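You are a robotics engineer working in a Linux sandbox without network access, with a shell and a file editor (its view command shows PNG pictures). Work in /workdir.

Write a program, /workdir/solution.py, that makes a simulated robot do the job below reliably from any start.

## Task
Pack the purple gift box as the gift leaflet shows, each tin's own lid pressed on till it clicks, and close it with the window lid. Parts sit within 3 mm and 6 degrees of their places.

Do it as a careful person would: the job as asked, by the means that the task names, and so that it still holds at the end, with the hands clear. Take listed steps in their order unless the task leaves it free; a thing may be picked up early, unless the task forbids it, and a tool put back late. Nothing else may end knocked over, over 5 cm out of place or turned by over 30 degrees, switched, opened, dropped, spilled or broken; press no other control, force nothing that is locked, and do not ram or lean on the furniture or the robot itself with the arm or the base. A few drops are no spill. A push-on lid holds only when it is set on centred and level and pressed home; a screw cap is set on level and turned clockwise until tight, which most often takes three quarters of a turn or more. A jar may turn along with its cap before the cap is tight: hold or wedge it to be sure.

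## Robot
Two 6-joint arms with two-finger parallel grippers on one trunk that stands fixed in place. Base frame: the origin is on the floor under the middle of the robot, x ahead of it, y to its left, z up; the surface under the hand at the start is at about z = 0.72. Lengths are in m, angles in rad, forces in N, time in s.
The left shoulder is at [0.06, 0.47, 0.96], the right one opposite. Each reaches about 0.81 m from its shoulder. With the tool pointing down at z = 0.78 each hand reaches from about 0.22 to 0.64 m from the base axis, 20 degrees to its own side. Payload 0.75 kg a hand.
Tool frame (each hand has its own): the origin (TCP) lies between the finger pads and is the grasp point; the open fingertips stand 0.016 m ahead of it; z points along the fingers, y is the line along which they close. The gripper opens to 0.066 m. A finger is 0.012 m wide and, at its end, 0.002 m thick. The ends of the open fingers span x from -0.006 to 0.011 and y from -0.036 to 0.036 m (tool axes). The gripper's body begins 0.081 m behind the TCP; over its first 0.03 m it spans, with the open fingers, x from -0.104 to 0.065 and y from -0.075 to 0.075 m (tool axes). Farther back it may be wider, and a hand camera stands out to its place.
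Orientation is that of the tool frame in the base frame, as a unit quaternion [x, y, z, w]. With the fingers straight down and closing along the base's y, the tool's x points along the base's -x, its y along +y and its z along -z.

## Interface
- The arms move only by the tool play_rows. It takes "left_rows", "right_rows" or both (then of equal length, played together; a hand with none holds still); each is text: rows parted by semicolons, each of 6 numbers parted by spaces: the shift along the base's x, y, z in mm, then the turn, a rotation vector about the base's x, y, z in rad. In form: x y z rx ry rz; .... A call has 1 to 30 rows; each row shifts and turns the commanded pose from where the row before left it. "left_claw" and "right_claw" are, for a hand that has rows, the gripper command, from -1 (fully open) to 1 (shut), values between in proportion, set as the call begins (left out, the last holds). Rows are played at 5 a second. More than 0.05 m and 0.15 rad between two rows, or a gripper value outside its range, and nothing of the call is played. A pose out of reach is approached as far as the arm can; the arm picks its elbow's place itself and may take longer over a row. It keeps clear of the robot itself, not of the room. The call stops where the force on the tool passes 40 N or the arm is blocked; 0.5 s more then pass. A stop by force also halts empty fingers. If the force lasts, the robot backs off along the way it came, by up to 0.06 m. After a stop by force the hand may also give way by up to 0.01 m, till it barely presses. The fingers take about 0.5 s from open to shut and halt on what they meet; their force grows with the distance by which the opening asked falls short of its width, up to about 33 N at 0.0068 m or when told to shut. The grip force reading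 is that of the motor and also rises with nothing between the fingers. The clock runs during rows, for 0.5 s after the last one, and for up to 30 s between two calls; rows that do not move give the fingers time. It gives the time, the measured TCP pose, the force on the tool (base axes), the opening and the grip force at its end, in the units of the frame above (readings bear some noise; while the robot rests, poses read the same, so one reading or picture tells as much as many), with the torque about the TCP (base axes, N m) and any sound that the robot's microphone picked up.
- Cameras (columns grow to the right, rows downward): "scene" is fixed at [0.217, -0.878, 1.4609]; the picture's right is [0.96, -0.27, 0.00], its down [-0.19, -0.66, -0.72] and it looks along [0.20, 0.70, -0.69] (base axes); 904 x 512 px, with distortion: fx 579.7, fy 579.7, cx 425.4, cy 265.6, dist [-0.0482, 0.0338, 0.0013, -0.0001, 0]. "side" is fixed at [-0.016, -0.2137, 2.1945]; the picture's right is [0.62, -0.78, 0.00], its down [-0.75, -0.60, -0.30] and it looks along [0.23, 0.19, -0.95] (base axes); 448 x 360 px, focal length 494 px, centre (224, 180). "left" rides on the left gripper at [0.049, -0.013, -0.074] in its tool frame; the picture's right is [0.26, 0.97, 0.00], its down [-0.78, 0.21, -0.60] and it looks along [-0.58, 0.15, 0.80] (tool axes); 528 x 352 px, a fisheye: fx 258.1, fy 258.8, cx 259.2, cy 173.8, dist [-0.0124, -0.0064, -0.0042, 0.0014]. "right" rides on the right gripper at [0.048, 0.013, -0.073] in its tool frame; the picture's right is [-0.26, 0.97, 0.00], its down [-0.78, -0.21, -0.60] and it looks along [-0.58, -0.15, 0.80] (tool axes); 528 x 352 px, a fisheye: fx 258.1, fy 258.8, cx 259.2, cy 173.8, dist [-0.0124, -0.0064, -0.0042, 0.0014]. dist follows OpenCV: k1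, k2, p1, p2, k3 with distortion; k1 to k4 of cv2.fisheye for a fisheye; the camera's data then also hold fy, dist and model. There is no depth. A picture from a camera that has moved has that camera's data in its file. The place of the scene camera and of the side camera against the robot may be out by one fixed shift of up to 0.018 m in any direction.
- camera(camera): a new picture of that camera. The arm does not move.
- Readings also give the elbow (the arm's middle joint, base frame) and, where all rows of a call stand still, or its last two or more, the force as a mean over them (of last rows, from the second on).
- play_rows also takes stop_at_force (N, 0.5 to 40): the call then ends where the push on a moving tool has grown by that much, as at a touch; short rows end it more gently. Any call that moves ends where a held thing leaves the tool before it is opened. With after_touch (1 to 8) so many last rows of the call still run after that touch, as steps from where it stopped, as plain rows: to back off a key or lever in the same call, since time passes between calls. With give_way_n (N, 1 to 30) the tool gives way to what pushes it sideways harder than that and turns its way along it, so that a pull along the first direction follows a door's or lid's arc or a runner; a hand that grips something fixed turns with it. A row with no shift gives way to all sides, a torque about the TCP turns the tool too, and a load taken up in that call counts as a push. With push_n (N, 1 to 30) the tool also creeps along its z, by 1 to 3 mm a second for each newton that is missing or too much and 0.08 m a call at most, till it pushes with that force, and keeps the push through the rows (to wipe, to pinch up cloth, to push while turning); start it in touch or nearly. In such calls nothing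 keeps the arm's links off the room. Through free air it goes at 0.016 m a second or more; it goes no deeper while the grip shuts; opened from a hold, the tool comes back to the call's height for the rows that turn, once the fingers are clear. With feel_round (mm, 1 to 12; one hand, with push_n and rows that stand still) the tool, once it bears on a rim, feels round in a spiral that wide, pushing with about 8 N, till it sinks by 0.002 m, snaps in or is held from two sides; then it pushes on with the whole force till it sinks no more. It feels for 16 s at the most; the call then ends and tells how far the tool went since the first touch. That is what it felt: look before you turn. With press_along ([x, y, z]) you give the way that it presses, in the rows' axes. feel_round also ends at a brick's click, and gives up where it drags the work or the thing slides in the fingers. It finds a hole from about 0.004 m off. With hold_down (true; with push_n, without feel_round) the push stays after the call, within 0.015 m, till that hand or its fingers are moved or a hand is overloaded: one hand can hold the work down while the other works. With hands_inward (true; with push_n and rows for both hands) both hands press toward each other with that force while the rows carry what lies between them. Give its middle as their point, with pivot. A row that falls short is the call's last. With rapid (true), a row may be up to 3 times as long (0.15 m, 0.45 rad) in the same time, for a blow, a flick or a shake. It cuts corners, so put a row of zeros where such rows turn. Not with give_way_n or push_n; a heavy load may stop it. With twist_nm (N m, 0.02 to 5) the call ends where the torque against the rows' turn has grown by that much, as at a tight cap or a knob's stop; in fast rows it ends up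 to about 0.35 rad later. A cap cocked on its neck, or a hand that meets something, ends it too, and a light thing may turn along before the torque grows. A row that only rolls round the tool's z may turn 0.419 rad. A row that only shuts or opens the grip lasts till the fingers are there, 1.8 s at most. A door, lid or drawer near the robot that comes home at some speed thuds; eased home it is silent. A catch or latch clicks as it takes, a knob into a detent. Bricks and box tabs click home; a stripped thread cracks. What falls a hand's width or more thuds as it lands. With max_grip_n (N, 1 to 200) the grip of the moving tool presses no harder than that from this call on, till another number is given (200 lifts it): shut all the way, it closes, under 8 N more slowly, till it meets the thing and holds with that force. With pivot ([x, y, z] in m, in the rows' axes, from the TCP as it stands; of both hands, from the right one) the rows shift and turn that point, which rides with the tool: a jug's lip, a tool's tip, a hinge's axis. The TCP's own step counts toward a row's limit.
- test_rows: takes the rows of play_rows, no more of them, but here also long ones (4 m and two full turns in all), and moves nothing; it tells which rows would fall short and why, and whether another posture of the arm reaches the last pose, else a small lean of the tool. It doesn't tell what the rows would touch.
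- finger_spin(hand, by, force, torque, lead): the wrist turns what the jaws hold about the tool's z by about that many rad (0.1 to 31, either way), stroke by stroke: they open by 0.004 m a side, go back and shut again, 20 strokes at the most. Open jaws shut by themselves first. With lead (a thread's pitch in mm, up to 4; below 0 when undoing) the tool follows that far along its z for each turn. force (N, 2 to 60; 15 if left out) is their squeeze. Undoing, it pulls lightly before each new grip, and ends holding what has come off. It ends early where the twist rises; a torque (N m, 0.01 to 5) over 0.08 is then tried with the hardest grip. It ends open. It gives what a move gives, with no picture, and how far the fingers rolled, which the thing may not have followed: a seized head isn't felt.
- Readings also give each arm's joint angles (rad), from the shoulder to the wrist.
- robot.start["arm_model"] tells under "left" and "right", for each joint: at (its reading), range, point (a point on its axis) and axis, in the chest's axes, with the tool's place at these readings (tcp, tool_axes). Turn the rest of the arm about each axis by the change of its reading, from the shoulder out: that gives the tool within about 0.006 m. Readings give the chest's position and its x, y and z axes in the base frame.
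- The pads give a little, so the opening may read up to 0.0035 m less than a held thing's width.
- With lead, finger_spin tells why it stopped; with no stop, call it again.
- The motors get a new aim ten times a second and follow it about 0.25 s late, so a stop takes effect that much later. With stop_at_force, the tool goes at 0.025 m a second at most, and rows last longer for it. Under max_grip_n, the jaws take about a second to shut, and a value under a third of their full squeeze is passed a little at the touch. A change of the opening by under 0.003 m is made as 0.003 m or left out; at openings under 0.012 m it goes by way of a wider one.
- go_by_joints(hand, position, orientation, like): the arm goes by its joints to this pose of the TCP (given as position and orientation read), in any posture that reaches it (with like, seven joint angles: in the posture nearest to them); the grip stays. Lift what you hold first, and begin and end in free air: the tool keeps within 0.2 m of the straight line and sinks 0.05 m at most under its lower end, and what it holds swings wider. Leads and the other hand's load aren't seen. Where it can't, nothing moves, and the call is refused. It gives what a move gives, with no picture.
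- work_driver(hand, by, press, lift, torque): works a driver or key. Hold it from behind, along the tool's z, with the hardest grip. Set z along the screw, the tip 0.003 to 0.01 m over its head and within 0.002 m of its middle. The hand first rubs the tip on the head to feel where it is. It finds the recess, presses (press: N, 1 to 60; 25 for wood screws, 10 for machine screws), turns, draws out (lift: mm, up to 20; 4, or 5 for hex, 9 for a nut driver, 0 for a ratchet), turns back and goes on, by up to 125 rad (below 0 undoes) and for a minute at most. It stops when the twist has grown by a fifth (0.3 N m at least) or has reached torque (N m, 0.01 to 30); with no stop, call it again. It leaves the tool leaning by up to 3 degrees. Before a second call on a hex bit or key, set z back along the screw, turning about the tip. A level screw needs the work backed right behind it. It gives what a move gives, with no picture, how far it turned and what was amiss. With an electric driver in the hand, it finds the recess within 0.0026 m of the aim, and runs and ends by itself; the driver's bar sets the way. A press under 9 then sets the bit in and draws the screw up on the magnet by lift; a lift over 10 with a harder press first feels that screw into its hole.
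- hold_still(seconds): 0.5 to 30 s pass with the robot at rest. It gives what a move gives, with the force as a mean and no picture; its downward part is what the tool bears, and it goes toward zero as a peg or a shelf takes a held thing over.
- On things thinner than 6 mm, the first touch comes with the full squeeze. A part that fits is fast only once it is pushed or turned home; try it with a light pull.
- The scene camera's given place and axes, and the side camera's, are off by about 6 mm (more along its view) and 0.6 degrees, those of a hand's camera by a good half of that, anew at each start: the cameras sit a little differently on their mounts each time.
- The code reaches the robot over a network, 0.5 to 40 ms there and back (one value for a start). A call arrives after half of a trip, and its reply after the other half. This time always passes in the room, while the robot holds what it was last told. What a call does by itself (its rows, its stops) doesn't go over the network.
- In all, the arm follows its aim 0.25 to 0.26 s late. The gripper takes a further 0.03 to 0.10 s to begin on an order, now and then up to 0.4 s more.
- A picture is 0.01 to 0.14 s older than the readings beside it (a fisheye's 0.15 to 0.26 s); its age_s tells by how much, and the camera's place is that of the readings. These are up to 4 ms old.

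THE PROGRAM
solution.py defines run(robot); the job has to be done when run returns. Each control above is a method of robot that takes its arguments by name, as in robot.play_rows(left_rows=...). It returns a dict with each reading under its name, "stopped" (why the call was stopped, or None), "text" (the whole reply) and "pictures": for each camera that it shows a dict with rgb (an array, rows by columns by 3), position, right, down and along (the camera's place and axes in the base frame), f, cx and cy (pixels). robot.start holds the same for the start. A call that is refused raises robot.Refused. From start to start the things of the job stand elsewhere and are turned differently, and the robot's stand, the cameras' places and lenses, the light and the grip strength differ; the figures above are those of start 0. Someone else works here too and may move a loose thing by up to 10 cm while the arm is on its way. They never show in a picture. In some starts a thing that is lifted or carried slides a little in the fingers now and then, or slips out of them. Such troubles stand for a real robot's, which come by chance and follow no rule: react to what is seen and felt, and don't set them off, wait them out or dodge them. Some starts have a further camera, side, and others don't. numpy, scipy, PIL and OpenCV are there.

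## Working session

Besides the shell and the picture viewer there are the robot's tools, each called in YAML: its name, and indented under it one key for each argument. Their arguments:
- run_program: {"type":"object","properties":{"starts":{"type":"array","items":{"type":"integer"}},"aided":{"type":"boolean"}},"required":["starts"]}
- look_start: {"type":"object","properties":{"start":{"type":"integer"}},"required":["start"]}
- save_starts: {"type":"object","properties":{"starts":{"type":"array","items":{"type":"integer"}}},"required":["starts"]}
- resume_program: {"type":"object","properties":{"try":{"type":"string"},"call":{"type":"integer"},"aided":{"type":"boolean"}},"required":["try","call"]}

Start 0 reads:
clock: 0.0
left_position: [0.4598, 0.3856, 0.9936]
left_orientation: [0.001, 1.0, 0.001, -0.007]
left_force: [-0.1, 0.4, -1.2]
left_ft_torque: [-0.04, -0.04, 0.02]
left_opening: 0.066
left_grasp_force: 0.0
left_joint angles: [0.208, 0.192, 0.0, 1.546, 0.0, 1.419, 0.206]
left_elbow: [0.1728, 0.4461, 1.2429]
right_position: [0.2889, -0.0237, 1.001]
right_orientation: [0.0, 1.0, -0.006, -0.004]
right_force: [0.3, -0.1, -0.8]
right_ft_torque: [0.0, 0.02, -0.03]
right_opening: 0.066
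right_grasp_force: 0.1
right_joint angles: [1.096, 0.538, 0.0, 0.988, 0.0, 1.63, 1.096]
right_elbow: [0.153, -0.288, 1.187]
chest position: [0.0, 0.0, 0.96]
chest axes: [[1.0, 0.0, 0.0], [0.0, 1.0, 0.0], [0.0, 0.0, 1.0]]
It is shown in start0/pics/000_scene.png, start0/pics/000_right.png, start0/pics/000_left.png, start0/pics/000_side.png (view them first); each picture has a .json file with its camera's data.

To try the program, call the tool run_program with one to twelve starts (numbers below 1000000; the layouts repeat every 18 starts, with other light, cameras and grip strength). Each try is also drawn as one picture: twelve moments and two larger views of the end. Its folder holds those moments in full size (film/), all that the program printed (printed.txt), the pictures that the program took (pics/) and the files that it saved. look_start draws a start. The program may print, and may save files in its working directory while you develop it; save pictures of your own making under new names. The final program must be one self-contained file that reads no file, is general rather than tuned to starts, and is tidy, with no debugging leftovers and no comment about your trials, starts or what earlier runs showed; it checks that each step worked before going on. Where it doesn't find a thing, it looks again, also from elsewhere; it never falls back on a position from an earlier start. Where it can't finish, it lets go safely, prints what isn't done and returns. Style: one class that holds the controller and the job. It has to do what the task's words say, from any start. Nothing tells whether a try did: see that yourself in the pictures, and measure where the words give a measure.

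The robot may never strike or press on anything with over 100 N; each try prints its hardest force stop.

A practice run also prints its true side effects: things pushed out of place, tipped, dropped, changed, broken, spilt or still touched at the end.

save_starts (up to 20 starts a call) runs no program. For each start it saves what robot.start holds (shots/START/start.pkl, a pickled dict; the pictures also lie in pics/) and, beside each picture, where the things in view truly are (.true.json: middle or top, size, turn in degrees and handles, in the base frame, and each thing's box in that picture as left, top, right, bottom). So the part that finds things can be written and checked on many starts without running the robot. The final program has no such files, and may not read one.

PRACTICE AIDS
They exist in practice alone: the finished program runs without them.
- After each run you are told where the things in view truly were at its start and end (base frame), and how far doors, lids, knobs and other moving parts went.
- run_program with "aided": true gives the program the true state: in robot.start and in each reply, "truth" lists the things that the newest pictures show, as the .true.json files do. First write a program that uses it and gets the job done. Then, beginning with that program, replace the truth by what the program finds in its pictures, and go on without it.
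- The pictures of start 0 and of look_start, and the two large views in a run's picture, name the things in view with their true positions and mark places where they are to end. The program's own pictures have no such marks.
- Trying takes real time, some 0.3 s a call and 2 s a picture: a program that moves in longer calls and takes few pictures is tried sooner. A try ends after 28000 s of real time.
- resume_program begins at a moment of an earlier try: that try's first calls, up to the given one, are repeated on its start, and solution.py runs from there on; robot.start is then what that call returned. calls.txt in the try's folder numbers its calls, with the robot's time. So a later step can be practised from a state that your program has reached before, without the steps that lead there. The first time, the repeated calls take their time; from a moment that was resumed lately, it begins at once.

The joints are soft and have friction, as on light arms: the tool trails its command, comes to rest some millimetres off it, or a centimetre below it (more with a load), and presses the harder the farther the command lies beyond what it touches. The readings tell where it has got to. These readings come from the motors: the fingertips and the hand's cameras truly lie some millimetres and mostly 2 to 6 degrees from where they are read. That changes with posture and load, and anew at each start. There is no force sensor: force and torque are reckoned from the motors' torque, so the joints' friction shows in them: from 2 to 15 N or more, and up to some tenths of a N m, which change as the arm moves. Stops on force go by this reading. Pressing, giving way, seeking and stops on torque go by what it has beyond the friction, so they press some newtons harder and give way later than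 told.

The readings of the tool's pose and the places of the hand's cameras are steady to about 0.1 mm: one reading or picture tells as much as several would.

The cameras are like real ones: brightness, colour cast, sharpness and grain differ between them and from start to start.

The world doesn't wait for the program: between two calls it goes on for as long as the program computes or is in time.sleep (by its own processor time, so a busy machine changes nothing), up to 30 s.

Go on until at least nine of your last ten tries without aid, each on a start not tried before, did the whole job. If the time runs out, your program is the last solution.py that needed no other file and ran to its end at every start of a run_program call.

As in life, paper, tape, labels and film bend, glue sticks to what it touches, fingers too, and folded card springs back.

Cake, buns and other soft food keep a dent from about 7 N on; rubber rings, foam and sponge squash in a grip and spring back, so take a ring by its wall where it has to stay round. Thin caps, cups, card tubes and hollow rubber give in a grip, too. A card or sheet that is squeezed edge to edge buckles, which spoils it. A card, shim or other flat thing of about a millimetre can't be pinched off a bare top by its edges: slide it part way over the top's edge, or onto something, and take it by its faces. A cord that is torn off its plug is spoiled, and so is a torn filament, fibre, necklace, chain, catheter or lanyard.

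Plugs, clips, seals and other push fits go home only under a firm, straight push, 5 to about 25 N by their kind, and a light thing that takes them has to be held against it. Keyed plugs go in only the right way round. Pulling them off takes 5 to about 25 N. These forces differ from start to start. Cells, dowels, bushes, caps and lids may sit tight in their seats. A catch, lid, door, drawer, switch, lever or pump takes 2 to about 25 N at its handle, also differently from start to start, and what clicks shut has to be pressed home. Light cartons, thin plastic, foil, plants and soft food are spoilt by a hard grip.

```bash
cd /workdir; ls -laR . | head -60; cat start0/pics/*.json | head -150; nproc; python3 -c "import cv2, scipy, numpy; print(cv2.__version__, scipy.__version__, numpy.__version__)"
```

```text
.:
total 16
drwxr-xr-x  4 agent agent 4096 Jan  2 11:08 .
drwxr-xr-x 22 root  root  4096 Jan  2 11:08 ..
drwxr-xr-x  2 agent agent 4096 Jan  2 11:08 pics
drwxr-xr-x  3 agent agent 4096 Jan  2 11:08 start0

./pics:
total 8
drwxr-xr-x 2 agent agent 4096 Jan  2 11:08 .
drwxr-xr-x 4 agent agent 4096 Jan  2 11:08 ..

./start0:
total 12
drwxr-xr-x 3 agent agent 4096 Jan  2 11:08 .
drwxr-xr-x 4 agent agent 4096 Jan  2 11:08 ..
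drwxr-xr-x 2 agent agent 4096 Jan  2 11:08 pics

./start0/pics:
total 1524
drwxr-xr-x 2 agent agent   4096 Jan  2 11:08 .
drwxr-xr-x 3 agent agent   4096 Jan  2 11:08 ..
-rw-r--r-- 1 agent agent    275 Jan  1  1970 000_left.json
-rw-r--r-- 1 agent agent 292640 Jan  1  1970 000_left.png
-rw-r--r-- 1 agent agent    277 Jan  1  1970 000_right.json
-rw-r--r-- 1 agent agent 304968 Jan  1  1970 000_right.png
-rw-r--r-- 1 agent agent    275 Jan  1  1970 000_scene.json
-rw-r--r-- 1 agent agent 676070 Jan  1  1970 000_scene.png
-rw-r--r-- 1 agent agent    197 Jan  1  1970 000_side.json
-rw-r--r-- 1 agent agent 253256 Jan  1  1970 000_side.png
{"position": [0.4133, 0.3729, 1.0675], "right": [-0.2538, 0.9672, 0.0054], "down": [0.785, 0.2026, 0.5855], "along": [0.5652, 0.1529, -0.8107], "f": 258.1, "cx": 259.2, "cy": 173.8, "fy": 258.8, "dist": [-0.0124, -0.0064, -0.0042, 0.0014], "model": "fisheye", "age_s": 0.241}{"position": [0.2409, -0.0101, 1.0749], "right": [0.2571, 0.9663, -0.0145], "down": [0.7796, -0.1986, 0.594], "along": [0.5711, -0.164, -0.8043], "f": 258.1, "cx": 259.2, "cy": 173.8, "fy": 258.8, "dist": [-0.0124, -0.0064, -0.0042, 0.0014], "model": "fisheye", "age_s": 0.214}{"position": [0.217, -0.878, 1.4609], "right": [0.9626, -0.2709, 0.0], "down": [-0.1871, -0.6647, -0.7233], "along": [0.196, 0.6963, -0.6905], "f": 579.7, "cx": 425.4, "cy": 265.6, "fy": 579.7, "dist": [-0.0482, 0.0338, 0.0013, -0.0001, 0], "model": "radial", "age_s": 0.104}{"position": [-0.016, -0.2137, 2.1945], "right": [0.625, -0.7806, 0.0], "down": [-0.7452, -0.5967, -0.2977], "along": [0.2324, 0.186, -0.9547], "f": 494.5, "cx": 224.0, "cy": 180.0, "age_s": 0.116}2
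4.12.0 1.16.1 2.3.5
```

View /workdir/start0/pics/000_scene.png

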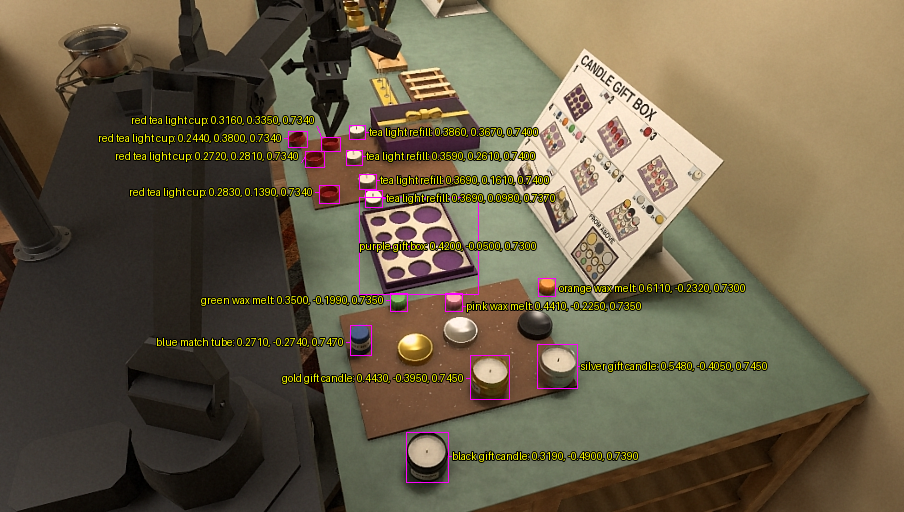

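View /workdir/start0/pics/000_right.png

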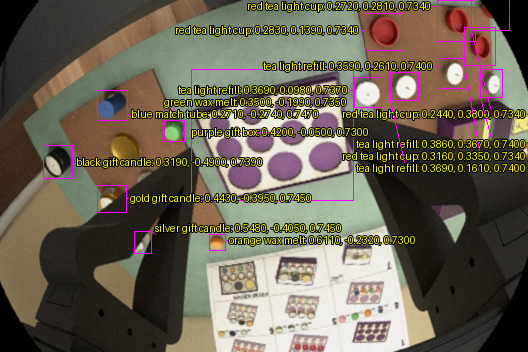

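View /workdir/start0/pics/000_left.png

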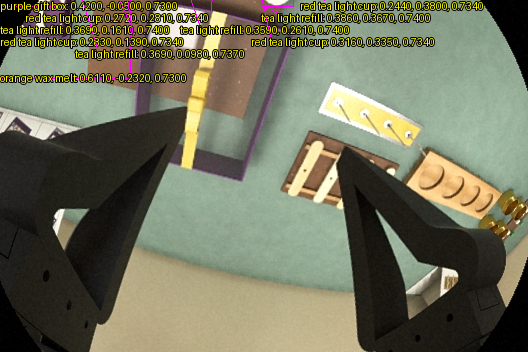

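View /workdir/start0/pics/000_side.png

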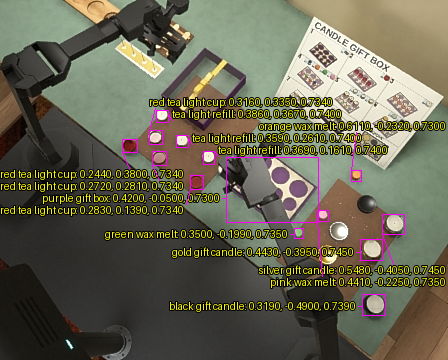

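save_starts:
  starts: [0,1,2,3,4,5,6,7,8,9,10,11,12,13,14,15,16,17]

```text
shots/0: start.pkl, pics/000_scene.true.json, pics/000_right.true.json, pics/000_left.true.json, pics/000_side.true.json
shots/1: start.pkl, pics/000_scene.true.json, pics/000_right.true.json, pics/000_left.true.json, pics/000_side.true.json
shots/2: start.pkl, pics/000_scene.true.json, pics/000_right.true.json, pics/000_left.true.json, pics/000_side.true.json
shots/3: start.pkl, pics/000_scene.true.json, pics/000_right.true.json, pics/000_left.true.json, pics/000_side.true.json
shots/4: start.pkl, pics/000_scene.true.json, pics/000_right.true.json, pics/000_left.true.json, pics/000_side.true.json
shots/5: start.pkl, pics/000_scene.true.json, pics/000_right.true.json, pics/000_left.true.json, pics/000_side.true.json
shots/6: start.pkl, pics/000_scene.true.json, pics/000_right.true.json, pics/000_left.true.json, pics/000_side.true.json
shots/7: start.pkl, pics/000_scene.true.json, pics/000_right.true.json, pics/000_left.true.json, pics/000_side.true.json
shots/8: start.pkl, pics/000_scene.true.json, pics/000_right.true.json, pics/000_left.true.json, pics/000_side.true.json
shots/9: start.pkl, pics/000_scene.true.json, pics/000_right.true.json, pics/000_left.true.json, pics/000_side.true.json
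shots/10: start.pkl, pics/000_scene.true.json, pics/000_right.true.json, pics/000_left.true.json, pics/000_side.true.json
shots/11: start.pkl, pics/000_scene.true.json, pics/000_right.true.json, pics/000_left.true.json, pics/000_side.true.json
shots/12: start.pkl, pics/000_scene.true.json, pics/000_right.true.json, pics/000_left.true.json, pics/000_side.true.json
shots/13: start.pkl, pics/000_scene.true.json, pics/000_right.true.json, pics/000_left.true.json, pics/000_side.true.json
shots/14: start.pkl, pics/000_scene.true.json, pics/000_right.true.json, pics/000_left.true.json, pics/000_side.true.json
shots/15: start.pkl, pics/000_scene.true.json, pics/000_right.true.json, pics/000_left.true.json, pics/000_side.true.json
shots/16: start.pkl, pics/000_scene.true.json, pics/000_right.true.json, pics/000_left.true.json, pics/000_side.true.json
shots/17: start.pkl, pics/000_scene.true.json, pics/000_right.true.json, pics/000_left.true.json, pics/000_side.true.json
```

```bash
cd /workdir; ls shots/0 shots/0/pics; python3 -c "
import json
for c in ['scene','right','left','side']:
    d=json.load(open(f'shots/0/pics/000_{c}.true.json'))
    print(c, type(d))
    for t in (d if isinstance(d,list) else d.items()): print('  ',t)
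"
python3 -c "
import pickle
d=pickle.load(open('shots/0/start.pkl','rb'))
for k,v in d.items():
    if k=='pictures':
        for c,p in v.items(): print(c,{a:(b if a!='rgb' else b.shape) for a,b in p.items()})
    else: print(k,repr(v))
"
```

```text
shots/0:
pics
start.pkl

shots/0/pics:
000_left.json
000_left.png
000_left.true.json
000_right.json
000_right.png
000_right.true.json
000_scene.json
000_scene.png
000_scene.true.json
000_side.json
000_side.png
000_side.true.json
scene <class 'dict'>
   ('time_s', 0.0)
   ('things', [{'name': 'purple gift box', 'centre': [0.42, -0.05, 0.73], 'size': [0.226, 0.176, 0.02], 'yaw': -90.0, 'tilt': 0, 'foot_top_z': [0.72, 0.74], 'box': [359, 197, 478, 294]}, {'name': 'gold gift candle', 'centre': [0.443, -0.395, 0.745], 'size': [0.056, 0.056, 0.039], 'yaw': -90.0, 'tilt': 0, 'foot_top_z': [0.726, 0.765], 'box': [470, 355, 509, 399]}, {'name': 'black gift candle', 'centre': [0.319, -0.49, 0.739], 'size': [0.056, 0.056, 0.039], 'yaw': -24.0, 'tilt': 0, 'foot_top_z': [0.72, 0.759], 'box': [406, 432, 448, 482]}, {'name': 'silver gift candle', 'centre': [0.548, -0.405, 0.745], 'size': [0.056, 0.056, 0.039], 'yaw': 174.0, 'tilt': 0, 'foot_top_z': [0.726, 0.765], 'box': [537, 344, 577, 388]}, {'name': 'red tea light cup', 'centre': [0.244, 0.38, 0.734], 'size': [0.041, 0.041, 0.017], 'yaw': 129.0, 'tilt': 17, 'foot_top_z': [0.717, 0.75], 'box': [288, 131, 307, 147]}, {'name': 'tea light refill', 'centre': [0.386, 0.367, 0.74], 'size': [0.036, 0.036, 0.028], 'yaw': -26.0, 'tilt': 0, 'foot_top_z': [0.726, 0.754], 'box': [349, 125, 365, 139]}, {'name': 'red tea light cup', 'centre': [0.272, 0.281, 0.734], 'size': [0.041, 0.041, 0.017], 'yaw': 0.0, 'tilt': 0, 'foot_top_z': [0.726, 0.743], 'box': [305, 151, 324, 167]}, {'name': 'tea light refill',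 'centre': [0.359, 0.261, 0.74], 'size': [0.036, 0.036, 0.028], 'yaw': 125.0, 'tilt': 0, 'foot_top_z': [0.726, 0.754], 'box': [346, 150, 362, 165]}, {'name': 'red tea light cup', 'centre': [0.316, 0.335, 0.734], 'size': [0.041, 0.041, 0.017], 'yaw': -179.0, 'tilt': 0, 'foot_top_z': [0.726, 0.743], 'box': [321, 137, 340, 151]}, {'name': 'tea light refill', 'centre': [0.369, 0.161, 0.74], 'size': [0.036, 0.036, 0.028], 'yaw': 92.0, 'tilt': 0, 'foot_top_z': [0.726, 0.754], 'box': [359, 174, 376, 189]}, {'name': 'red tea light cup', 'centre': [0.283, 0.139, 0.734], 'size': [0.041, 0.041, 0.017], 'yaw': -111.0, 'tilt': 0, 'foot_top_z': [0.726, 0.743], 'box': [319, 185, 339, 203]}, {'name': 'tea light refill', 'centre': [0.369, 0.098, 0.737], 'size': [0.036, 0.036, 0.028], 'yaw': 106.0, 'tilt': 13, 'foot_top_z': [0.719, 0.756], 'box': [365, 190, 382, 207]}, {'name': 'pink wax melt', 'centre': [0.441, -0.225, 0.735], 'size': [0.03, 0.03, 0.019], 'yaw': 0.0, 'tilt': 0, 'foot_top_z': [0.726, 0.745], 'box': [445, 293, 462, 311]}, {'name': 'green wax melt', 'centre': [0.35, -0.199, 0.735], 'size': [0.03, 0.03, 0.019], 'yaw': -180.0, 'tilt': 0, 'foot_top_z': [0.726, 0.745], 'box': [390, 293, 407, 311]}, {'name': 'orange wax melt', 'centre': [0.611, -0.232, 0.73], 'size': [0.03, 0.03, 0.019], 'yaw': 97.0, 'tilt': 0, 'foot_top_z': [0.72, 0.739], 'box': [538, 278, 555, 296]}, {'name': 'blue match tube', 'centre': [0.271, -0.274, 0.747], 'size': [0.03, 0.03, 0.042], 'yaw': -26.0, 'tilt': 0, 'foot_top_z': [0.726, 0.768], 'box': [350, 325, 371, 355]}])
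right <class 'dict'>
   ('time_s', 0.0)
   ('things', [{'name': 'purple gift box', 'centre': [0.42, -0.05, 0.73], 'size': [0.226, 0.176, 0.02], 'yaw': -90.0, 'tilt': 0, 'foot_top_z': [0.72, 0.74], 'box': [191, 69, 353, 200]}, {'name': 'gold gift candle', 'centre': [0.443, -0.395, 0.745], 'size': [0.056, 0.056, 0.039], 'yaw': -90.0, 'tilt': 0, 'foot_top_z': [0.726, 0.765], 'box': [97, 185, 126, 212]}, {'name': 'black gift candle', 'centre': [0.319, -0.49, 0.739], 'size': [0.056, 0.056, 0.039], 'yaw': -24.0, 'tilt': 0, 'foot_top_z': [0.72, 0.759], 'box': [43, 145, 72, 178]}, {'name': 'silver gift candle', 'centre': [0.548, -0.405, 0.745], 'size': [0.056, 0.056, 0.039], 'yaw': 174.0, 'tilt': 0, 'foot_top_z': [0.726, 0.765], 'box': [134, 231, 151, 253]}, {'name': 'red tea light cup', 'centre': [0.244, 0.38, 0.734], 'size': [0.041, 0.041, 0.017], 'yaw': 129.0, 'tilt': 17, 'foot_top_z': [0.717, 0.75], 'box': [471, -16, 509, 30]}, {'name': 'tea light refill', 'centre': [0.386, 0.367, 0.74], 'size': [0.036, 0.036, 0.028], 'yaw': -26.0, 'tilt': 0, 'foot_top_z': [0.726, 0.754], 'box': [480, 69, 502, 97]}, {'name': 'red tea light cup', 'centre': [0.272, 0.281, 0.734], 'size': [0.041, 0.041, 0.017], 'yaw': 0.0, 'tilt': 0, 'foot_top_z': [0.726, 0.743], 'box': [437, 0, 475, 41]}, {'name': 'tea light refill', 'centre': [0.359, 0.261, 0.74], 'size': [0.036, 0.036, 0.028], 'yaw': 125.0, 'tilt': 0, 'foot_top_z': [0.726, 0.754], 'box': [439, 58, 465, 88]}, {'name': 'red tea light cup', 'centre': [0.316, 0.335, 0.734], 'size': [0.041, 0.041, 0.017], 'yaw': -179.0, 'tilt': 0, 'foot_top_z': [0.726, 0.743], 'box': [464, 27, 495, 65]}, {'name': 'tea light refill', 'centre': [0.369, 0.161, 0.74], 'size': [0.036, 0.036, 0.028], 'yaw': 92.0, 'tilt': 0, 'foot_top_z': [0.726, 0.754], 'box': [390, 72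, 418, 100]}, {'name': 'red tea light cup', 'centre': [0.283, 0.139, 0.734], 'size': [0.041, 0.041, 0.017], 'yaw': -111.0, 'tilt': 0, 'foot_top_z': [0.726, 0.743], 'box': [365, 13, 403, 50]}, {'name': 'tea light refill', 'centre': [0.369, 0.098, 0.737], 'size': [0.036, 0.036, 0.028], 'yaw': 106.0, 'tilt': 13, 'foot_top_z': [0.719, 0.756], 'box': [354, 77, 381, 107]}, {'name': 'pink wax melt', 'centre': [0.441, -0.225, 0.735], 'size': [0.03, 0.03, 0.019], 'yaw': 0.0, 'tilt': 0, 'foot_top_z': [0.726, 0.745]}, {'name': 'green wax melt', 'centre': [0.35, -0.199, 0.735], 'size': [0.03, 0.03, 0.019], 'yaw': -180.0, 'tilt': 0, 'foot_top_z': [0.726, 0.745], 'box': [164, 120, 184, 141]}, {'name': 'orange wax melt', 'centre': [0.611, -0.232, 0.73], 'size': [0.03, 0.03, 0.019], 'yaw': 97.0, 'tilt': 0, 'foot_top_z': [0.72, 0.739], 'box': [209, 234, 225, 250]}, {'name': 'blue match tube', 'centre': [0.271, -0.274, 0.747], 'size': [0.03, 0.03, 0.042], 'yaw': -26.0, 'tilt': 0, 'foot_top_z': [0.726, 0.768], 'box': [97, 90, 127, 120]}])
left <class 'dict'>
   ('time_s', 0.0)
   ('things', [{'name': 'purple gift box', 'centre': [0.42, -0.05, 0.73], 'size': [0.226, 0.176, 0.02], 'yaw': -90.0, 'tilt': 0, 'foot_top_z': [0.72, 0.74], 'box': [-13, -89, 130, 78]}, {'name': 'gold gift candle', 'centre': [0.443, -0.395, 0.745], 'size': [0.056, 0.056, 0.039], 'yaw': -90.0, 'tilt': 0, 'foot_top_z': [0.726, 0.765]}, {'name': 'black gift candle', 'centre': [0.319, -0.49, 0.739], 'size': [0.056, 0.056, 0.039], 'yaw': -24.0, 'tilt': 0, 'foot_top_z': [0.72, 0.759]}, {'name': 'silver gift candle', 'centre': [0.548, -0.405, 0.745], 'size': [0.056, 0.056, 0.039], 'yaw': 174.0, 'tilt': 0, 'foot_top_z': [0.726, 0.765]}, {'name': 'red tea light cup', 'centre': [0.244, 0.38, 0.734], 'size': [0.041, 0.041, 0.017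], 'yaw': 129.0, 'tilt': 17, 'foot_top_z': [0.717, 0.75], 'box': [300, -108, 349, -75]}, {'name': 'tea light refill', 'centre': [0.386, 0.367, 0.74], 'size': [0.036, 0.036, 0.028], 'yaw': -26.0, 'tilt': 0, 'foot_top_z': [0.726, 0.754], 'box': [261, -23, 293, 6]}, {'name': 'red tea light cup', 'centre': [0.272, 0.281, 0.734], 'size': [0.041, 0.041, 0.017], 'yaw': 0.0, 'tilt': 0, 'foot_top_z': [0.726, 0.743], 'box': [215, -110, 255, -83]}, {'name': 'tea light refill', 'centre': [0.359, 0.261, 0.74], 'size': [0.036, 0.036, 0.028], 'yaw': 125.0, 'tilt': 0, 'foot_top_z': [0.726, 0.754], 'box': [180, -62, 218, -31]}, {'name': 'red tea light cup', 'centre': [0.316, 0.335, 0.734], 'size': [0.041, 0.041, 0.017], 'yaw': -179.0, 'tilt': 0, 'foot_top_z': [0.726, 0.743], 'box': [251, -78, 289, -47]}, {'name': 'tea light refill', 'centre': [0.369, 0.161, 0.74], 'size': [0.036, 0.036, 0.028], 'yaw': 92.0, 'tilt': 0, 'foot_top_z': [0.726, 0.754], 'box': [108, -63, 152, -26]}, {'name': 'red tea light cup', 'centre': [0.283, 0.139, 0.734], 'size': [0.041, 0.041, 0.017], 'yaw': -111.0, 'tilt': 0, 'foot_top_z': [0.726, 0.743], 'box': [115, -96, 152, -76]}, {'name': 'tea light refill', 'centre': [0.369, 0.098, 0.737], 'size': [0.036, 0.036, 0.028], 'yaw': 106.0, 'tilt': 13, 'foot_top_z': [0.719, 0.756], 'box': [75, -63, 119, -23]}, {'name': 'pink wax melt', 'centre': [0.441, -0.225, 0.735], 'size': [0.03, 0.03, 0.019], 'yaw': 0.0, 'tilt': 0, 'foot_top_z': [0.726, 0.745]}, {'name': 'green wax melt', 'centre': [0.35, -0.199, 0.735], 'size': [0.03, 0.03, 0.019], 'yaw': -180.0, 'tilt': 0, 'foot_top_z': [0.726, 0.745]}, {'name': 'orange wax melt', 'centre': [0.611, -0.232, 0.73], 'size': [0.03, 0.03, 0.019], 'yaw': 97.0, 'tilt': 0, 'foot_top_z': [0.72, 0.739], 'box': [-15, 68, -2, 89]}, {'name':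 'blue match tube', 'centre': [0.271, -0.274, 0.747], 'size': [0.03, 0.03, 0.042], 'yaw': -26.0, 'tilt': 0, 'foot_top_z': [0.726, 0.768]}])
side <class 'dict'>
   ('time_s', 0.0)
   ('things', [{'name': 'purple gift box', 'centre': [0.42, -0.05, 0.73], 'size': [0.226, 0.176, 0.02], 'yaw': -90.0, 'tilt': 0, 'foot_top_z': [0.72, 0.74], 'box': [226, 157, 318, 222]}, {'name': 'gold gift candle', 'centre': [0.443, -0.395, 0.745], 'size': [0.056, 0.056, 0.039], 'yaw': -90.0, 'tilt': 0, 'foot_top_z': [0.726, 0.765], 'box': [360, 239, 382, 260]}, {'name': 'black gift candle', 'centre': [0.319, -0.49, 0.739], 'size': [0.056, 0.056, 0.039], 'yaw': -24.0, 'tilt': 0, 'foot_top_z': [0.72, 0.759], 'box': [362, 294, 385, 315]}, {'name': 'silver gift candle', 'centre': [0.548, -0.405, 0.745], 'size': [0.056, 0.056, 0.039], 'yaw': 174.0, 'tilt': 0, 'foot_top_z': [0.726, 0.765], 'box': [382, 214, 404, 234]}, {'name': 'red tea light cup', 'centre': [0.244, 0.38, 0.734], 'size': [0.041, 0.041, 0.017], 'yaw': 129.0, 'tilt': 17, 'foot_top_z': [0.717, 0.75], 'box': [122, 139, 137, 152]}, {'name': 'tea light refill', 'centre': [0.386, 0.367, 0.74], 'size': [0.036, 0.036, 0.028], 'yaw': -26.0, 'tilt': 0, 'foot_top_z': [0.726, 0.754], 'box': [156, 110, 168, 122]}, {'name': 'red tea light cup', 'centre': [0.272, 0.281, 0.734], 'size': [0.041, 0.041, 0.017], 'yaw': 0.0, 'tilt': 0, 'foot_top_z': [0.726, 0.743], 'box': [152, 151, 166, 165]}, {'name': 'tea light refill', 'centre': [0.359, 0.261, 0.74], 'size': [0.036, 0.036, 0.028], 'yaw': 125.0, 'tilt': 0, 'foot_top_z': [0.726, 0.754], 'box': [176, 135, 188, 147]}, {'name': 'red tea light cup', 'centre': [0.316, 0.335, 0.734], 'size': [0.041, 0.041, 0.017], 'yaw': -179.0, 'tilt': 0, 'foot_top_z': [0.726, 0.743], 'box': [149, 130, 162, 144]}, {'name':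 'tea light refill', 'centre': [0.369, 0.161, 0.74], 'size': [0.036, 0.036, 0.028], 'yaw': 92.0, 'tilt': 0, 'foot_top_z': [0.726, 0.754], 'box': [203, 151, 214, 164]}, {'name': 'red tea light cup', 'centre': [0.283, 0.139, 0.734], 'size': [0.041, 0.041, 0.017], 'yaw': -111.0, 'tilt': 0, 'foot_top_z': [0.726, 0.743], 'box': [190, 175, 203, 189]}, {'name': 'tea light refill', 'centre': [0.369, 0.098, 0.737], 'size': [0.036, 0.036, 0.028], 'yaw': 106.0, 'tilt': 13, 'foot_top_z': [0.719, 0.756]}, {'name': 'pink wax melt', 'centre': [0.441, -0.225, 0.735], 'size': [0.03, 0.03, 0.019], 'yaw': 0.0, 'tilt': 0, 'foot_top_z': [0.726, 0.745], 'box': [317, 210, 328, 221]}, {'name': 'green wax melt', 'centre': [0.35, -0.199, 0.735], 'size': [0.03, 0.03, 0.019], 'yaw': -180.0, 'tilt': 0, 'foot_top_z': [0.726, 0.745], 'box': [294, 228, 303, 238]}, {'name': 'orange wax melt', 'centre': [0.611, -0.232, 0.73], 'size': [0.03, 0.03, 0.019], 'yaw': 97.0, 'tilt': 0, 'foot_top_z': [0.72, 0.739], 'box': [351, 170, 361, 181]}, {'name': 'blue match tube', 'centre': [0.271, -0.274, 0.747], 'size': [0.03, 0.03, 0.042], 'yaw': -26.0, 'tilt': 0, 'foot_top_z': [0.726, 0.768]}])
stopped None
text 'clock: 0.0\nleft_position: [0.4598, 0.3856, 0.9936]\nleft_orientation: [0.001, 1.0, 0.001, -0.007]\nleft_force: [-0.1, 0.4, -1.2]\nleft_ft_torque: [-0.04, -0.04, 0.02]\nleft_opening: 0.066\nleft_grasp_force: 0.0\nleft_joint angles: [0.208, 0.192, 0.0, 1.546, 0.0, 1.419, 0.206]\nleft_elbow: [0.1728, 0.4461, 1.2429]\nright_position: [0.2889, -0.0237, 1.001]\nright_orientation: [0.0, 1.0, -0.006, -0.004]\nright_force: [0.3, -0.1, -0.8]\nright_ft_torque: [0.0, 0.02, -0.03]\nright_opening: 0.066\nright_grasp_force: 0.1\nright_joint angles: [1.096, 0.538, 0.0, 0.988, 0.0, 1.63, 1.096]\nright_elbow: [0.153, -0.288,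 1.187]\nchest position: [0.0, 0.0, 0.96]\nchest axes: [[1.0, 0.0, 0.0], [0.0, 1.0, 0.0], [0.0, 0.0, 1.0]]'
clock 0.0
left_position [0.4598, 0.3856, 0.9936]
left_orientation [0.001, 1.0, 0.001, -0.007]
left_force [-0.1, 0.4, -1.2]
left_ft_torque [-0.04, -0.04, 0.02]
left_opening 0.066
left_grasp_force 0.0
left_joint angles [0.208, 0.192, 0.0, 1.546, 0.0, 1.419, 0.206]
left_elbow [0.1728, 0.4461, 1.2429]
right_position [0.2889, -0.0237, 1.001]
right_orientation [0.0, 1.0, -0.006, -0.004]
right_force [0.3, -0.1, -0.8]
right_ft_torque [0.0, 0.02, -0.03]
right_opening 0.066
right_grasp_force 0.1
right_joint angles [1.096, 0.538, 0.0, 0.988, 0.0, 1.63, 1.096]
right_elbow [0.153, -0.288, 1.187]
chest position [0.0, 0.0, 0.96]
chest axes [[1.0, 0.0, 0.0], [0.0, 1.0, 0.0], [0.0, 0.0, 1.0]]
scene {'position': array([ 0.217 , -0.878 ,  1.4609]), 'right': array([ 0.9626, -0.2709,  0.    ]), 'down': array([-0.1871, -0.6647, -0.7233]), 'along': array([ 0.196 ,  0.6963, -0.6905]), 'f': 579.7, 'cx': 425.4, 'cy': 265.6, 'fy': 579.7, 'dist': array([-0.0482,  0.0338,  0.0013, -0.0001,  0.    ]), 'model': 'radial', 'age_s': 0.104, 'rgb': (512, 904, 3)}
right {'position': array([ 0.2409, -0.0101,  1.0749]), 'right': array([ 0.2571,  0.9663, -0.0145]), 'down': array([ 0.7796, -0.1986,  0.594 ]), 'along': array([ 0.5711, -0.164 , -0.8043]), 'f': 258.1, 'cx': 259.2, 'cy': 173.8, 'fy': 258.8, 'dist': array([-0.0124, -0.0064, -0.0042,  0.0014]), 'model': 'fisheye', 'age_s': 0.214, 'rgb': (352, 528, 3)}
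left {'position': array([0.4133, 0.3729, 1.0675]), 'right': array([-0.2538,  0.9672,  0.0054]), 'down': array([0.785 , 0.2026, 0.5855]), 'along': array([ 0.5652,  0.1529, -0.8107]), 'f': 258.1, 'cx': 259.2, 'cy': 173.8, 'fy': 258.8, 'dist': array([-0.0124, -0.0064, -0.0042,  0.0014]), 'model': 'fisheye', 'age_s': 0.241, 'rgb': (352, 528, 3)}
side {'position': array([-0.016 , -0.2137,  2.1945]), 'right': array([ 0.625 , -0.7806,  0.    ]), 'down': array([-0.7452, -0.5967, -0.2977]), 'along': array([ 0.2324,  0.186 , -0.9547]), 'f': 494.5, 'cx': 224.0, 'cy': 180.0, 'age_s': 0.116, 'rgb': (360, 448, 3)}
arm_model {'left': {'at': [0.20769, 0.19251, 0.0, 1.54549, 0.0007, 1.41843, 0.20595], 'range': [[-3.05433, 3.05433], [-1.81514, 1.22173], [0.0, 0.0], [0.03491, 3.10669], [-3.05433, 3.05433], [-1.8326, 2.19911], [-3.05433, 3.05433]], 'point': [[0.06, 0.47, -0.0481], [0.06, 0.47, 0.0], [0.06, 0.47, 0.0], [0.1734, 0.4461, 0.2831], [0.3663, 0.4054, 0.2498], [0.4628, 0.3851, 0.2331], [0.4613, 0.3854, 0.1284]], 'axis': [[0.0, 0.0, -1.0], [0.2062, 0.9785, 0.0], [0.0, 0.0, 0.0], [0.2062, 0.9785, 0.0], [-0.9648, 0.2033, 0.1665], [0.2061, 0.9785, -0.0007], [0.0148, -0.0024, 0.9999]], 'slides': [False, False, False, False, False, False, False], 'tcp': [0.4599, 0.3856, 0.0334], 'tool_axes': [[-0.9999, 0.0009, 0.014], [0.0009, 1.0, 0.0023], [-0.014, 0.0024, -0.9999]]}, 'right': {'at': [1.09676, 0.53721, 0.0, 0.98873, 0.00035, 1.62996, 1.09589], 'range': [[-3.05433, 3.05433], [-1.81514, 1.22173], [0.0, 0.0], [0.03491, 3.10669], [-3.05433, 3.05433], [-1.8326, 2.19911], [-3.05433, 3.05433]], 'point': [[0.06, -0.47, -0.048], [0.06, -0.47, 0.0], [0.06, -0.47, 0.0], [0.1534, -0.2879, 0.2273], [0.2446, -0.1101, 0.2362], [0.2903, -0.0212, 0.2407], [0.2895, -0.0225, 0.136]], 'axis': [[0.0, 0.0, 1.0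], [-0.8897, 0.4565, 0.0], [0.0, 0.0, 0.0], [-0.8897, 0.4565, 0.0], [0.456, 0.8888, 0.0448], [-0.8897, 0.4565, 0.0004], [-0.0069, -0.0126, -0.9999]], 'slides': [False, False, False, False, False, False, False], 'tcp': [0.2889, -0.0237, 0.041], 'tool_axes': [[-1.0, 0.0, 0.0061], [-0.0001, 0.9999, -0.0126], [-0.0061, -0.0126, -0.9999]]}}
```

View /workdir/shots/0/pics/000_scene.png

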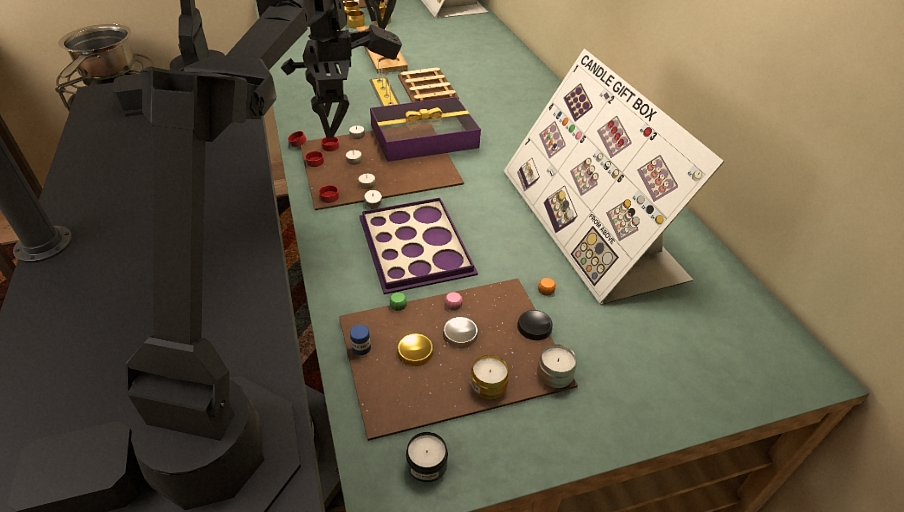

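```bash
cd /workdir; mkdir -p tmp; cat > tmp/sheet.py <<'E'
import sys, cv2, numpy as np
def sheet(files, out, cols=2, scale=1.0, labels=None):
    ims=[]
    for i,f in enumerate(files):
        im=cv2.imread(f) if isinstance(f,str) else f
        if scale!=1: im=cv2.resize(im,None,fx=scale,fy=scale,interpolation=cv2.INTER_AREA if scale<1 else cv2.INTER_CUBIC)
        im=im.copy()
        if labels: 
            cv2.putText(im,str(labels[i]),(4,16),0,0.55,(0,0,0),3); cv2.putText(im,str(labels[i]),(4,16),0,0.55,(0,255,255),1)
        ims.append(im)
    h=max(i.shape[0] for i in ims); w=max(i.shape[1] for i in ims)
    rows=(len(ims)+cols-1)//cols
    S=np.zeros((rows*h,cols*w,3),np.uint8)
    for k,im in enumerate(ims):
        S[(k//cols)*h:(k//cols)*h+im.shape[0],(k%cols)*w:(k%cols)*w+im.shape[1]]=im
    cv2.imwrite(out,S)
E
cd tmp; python3 -c "
from sheet import *
sheet([f'../shots/{i}/pics/000_scene.png' for i in range(1,7)],'a.png',2,1.0,list(range(1,7)))
sheet([f'../shots/{i}/pics/000_scene.png' for i in range(7,13)],'b.png',2,1.0,list(range(7,13)))
sheet([f'../shots/{i}/pics/000_scene.png' for i in range(13,18)],'c.png',2,1.0,list(range(13,18)))
"
```

```text
(no output)
```

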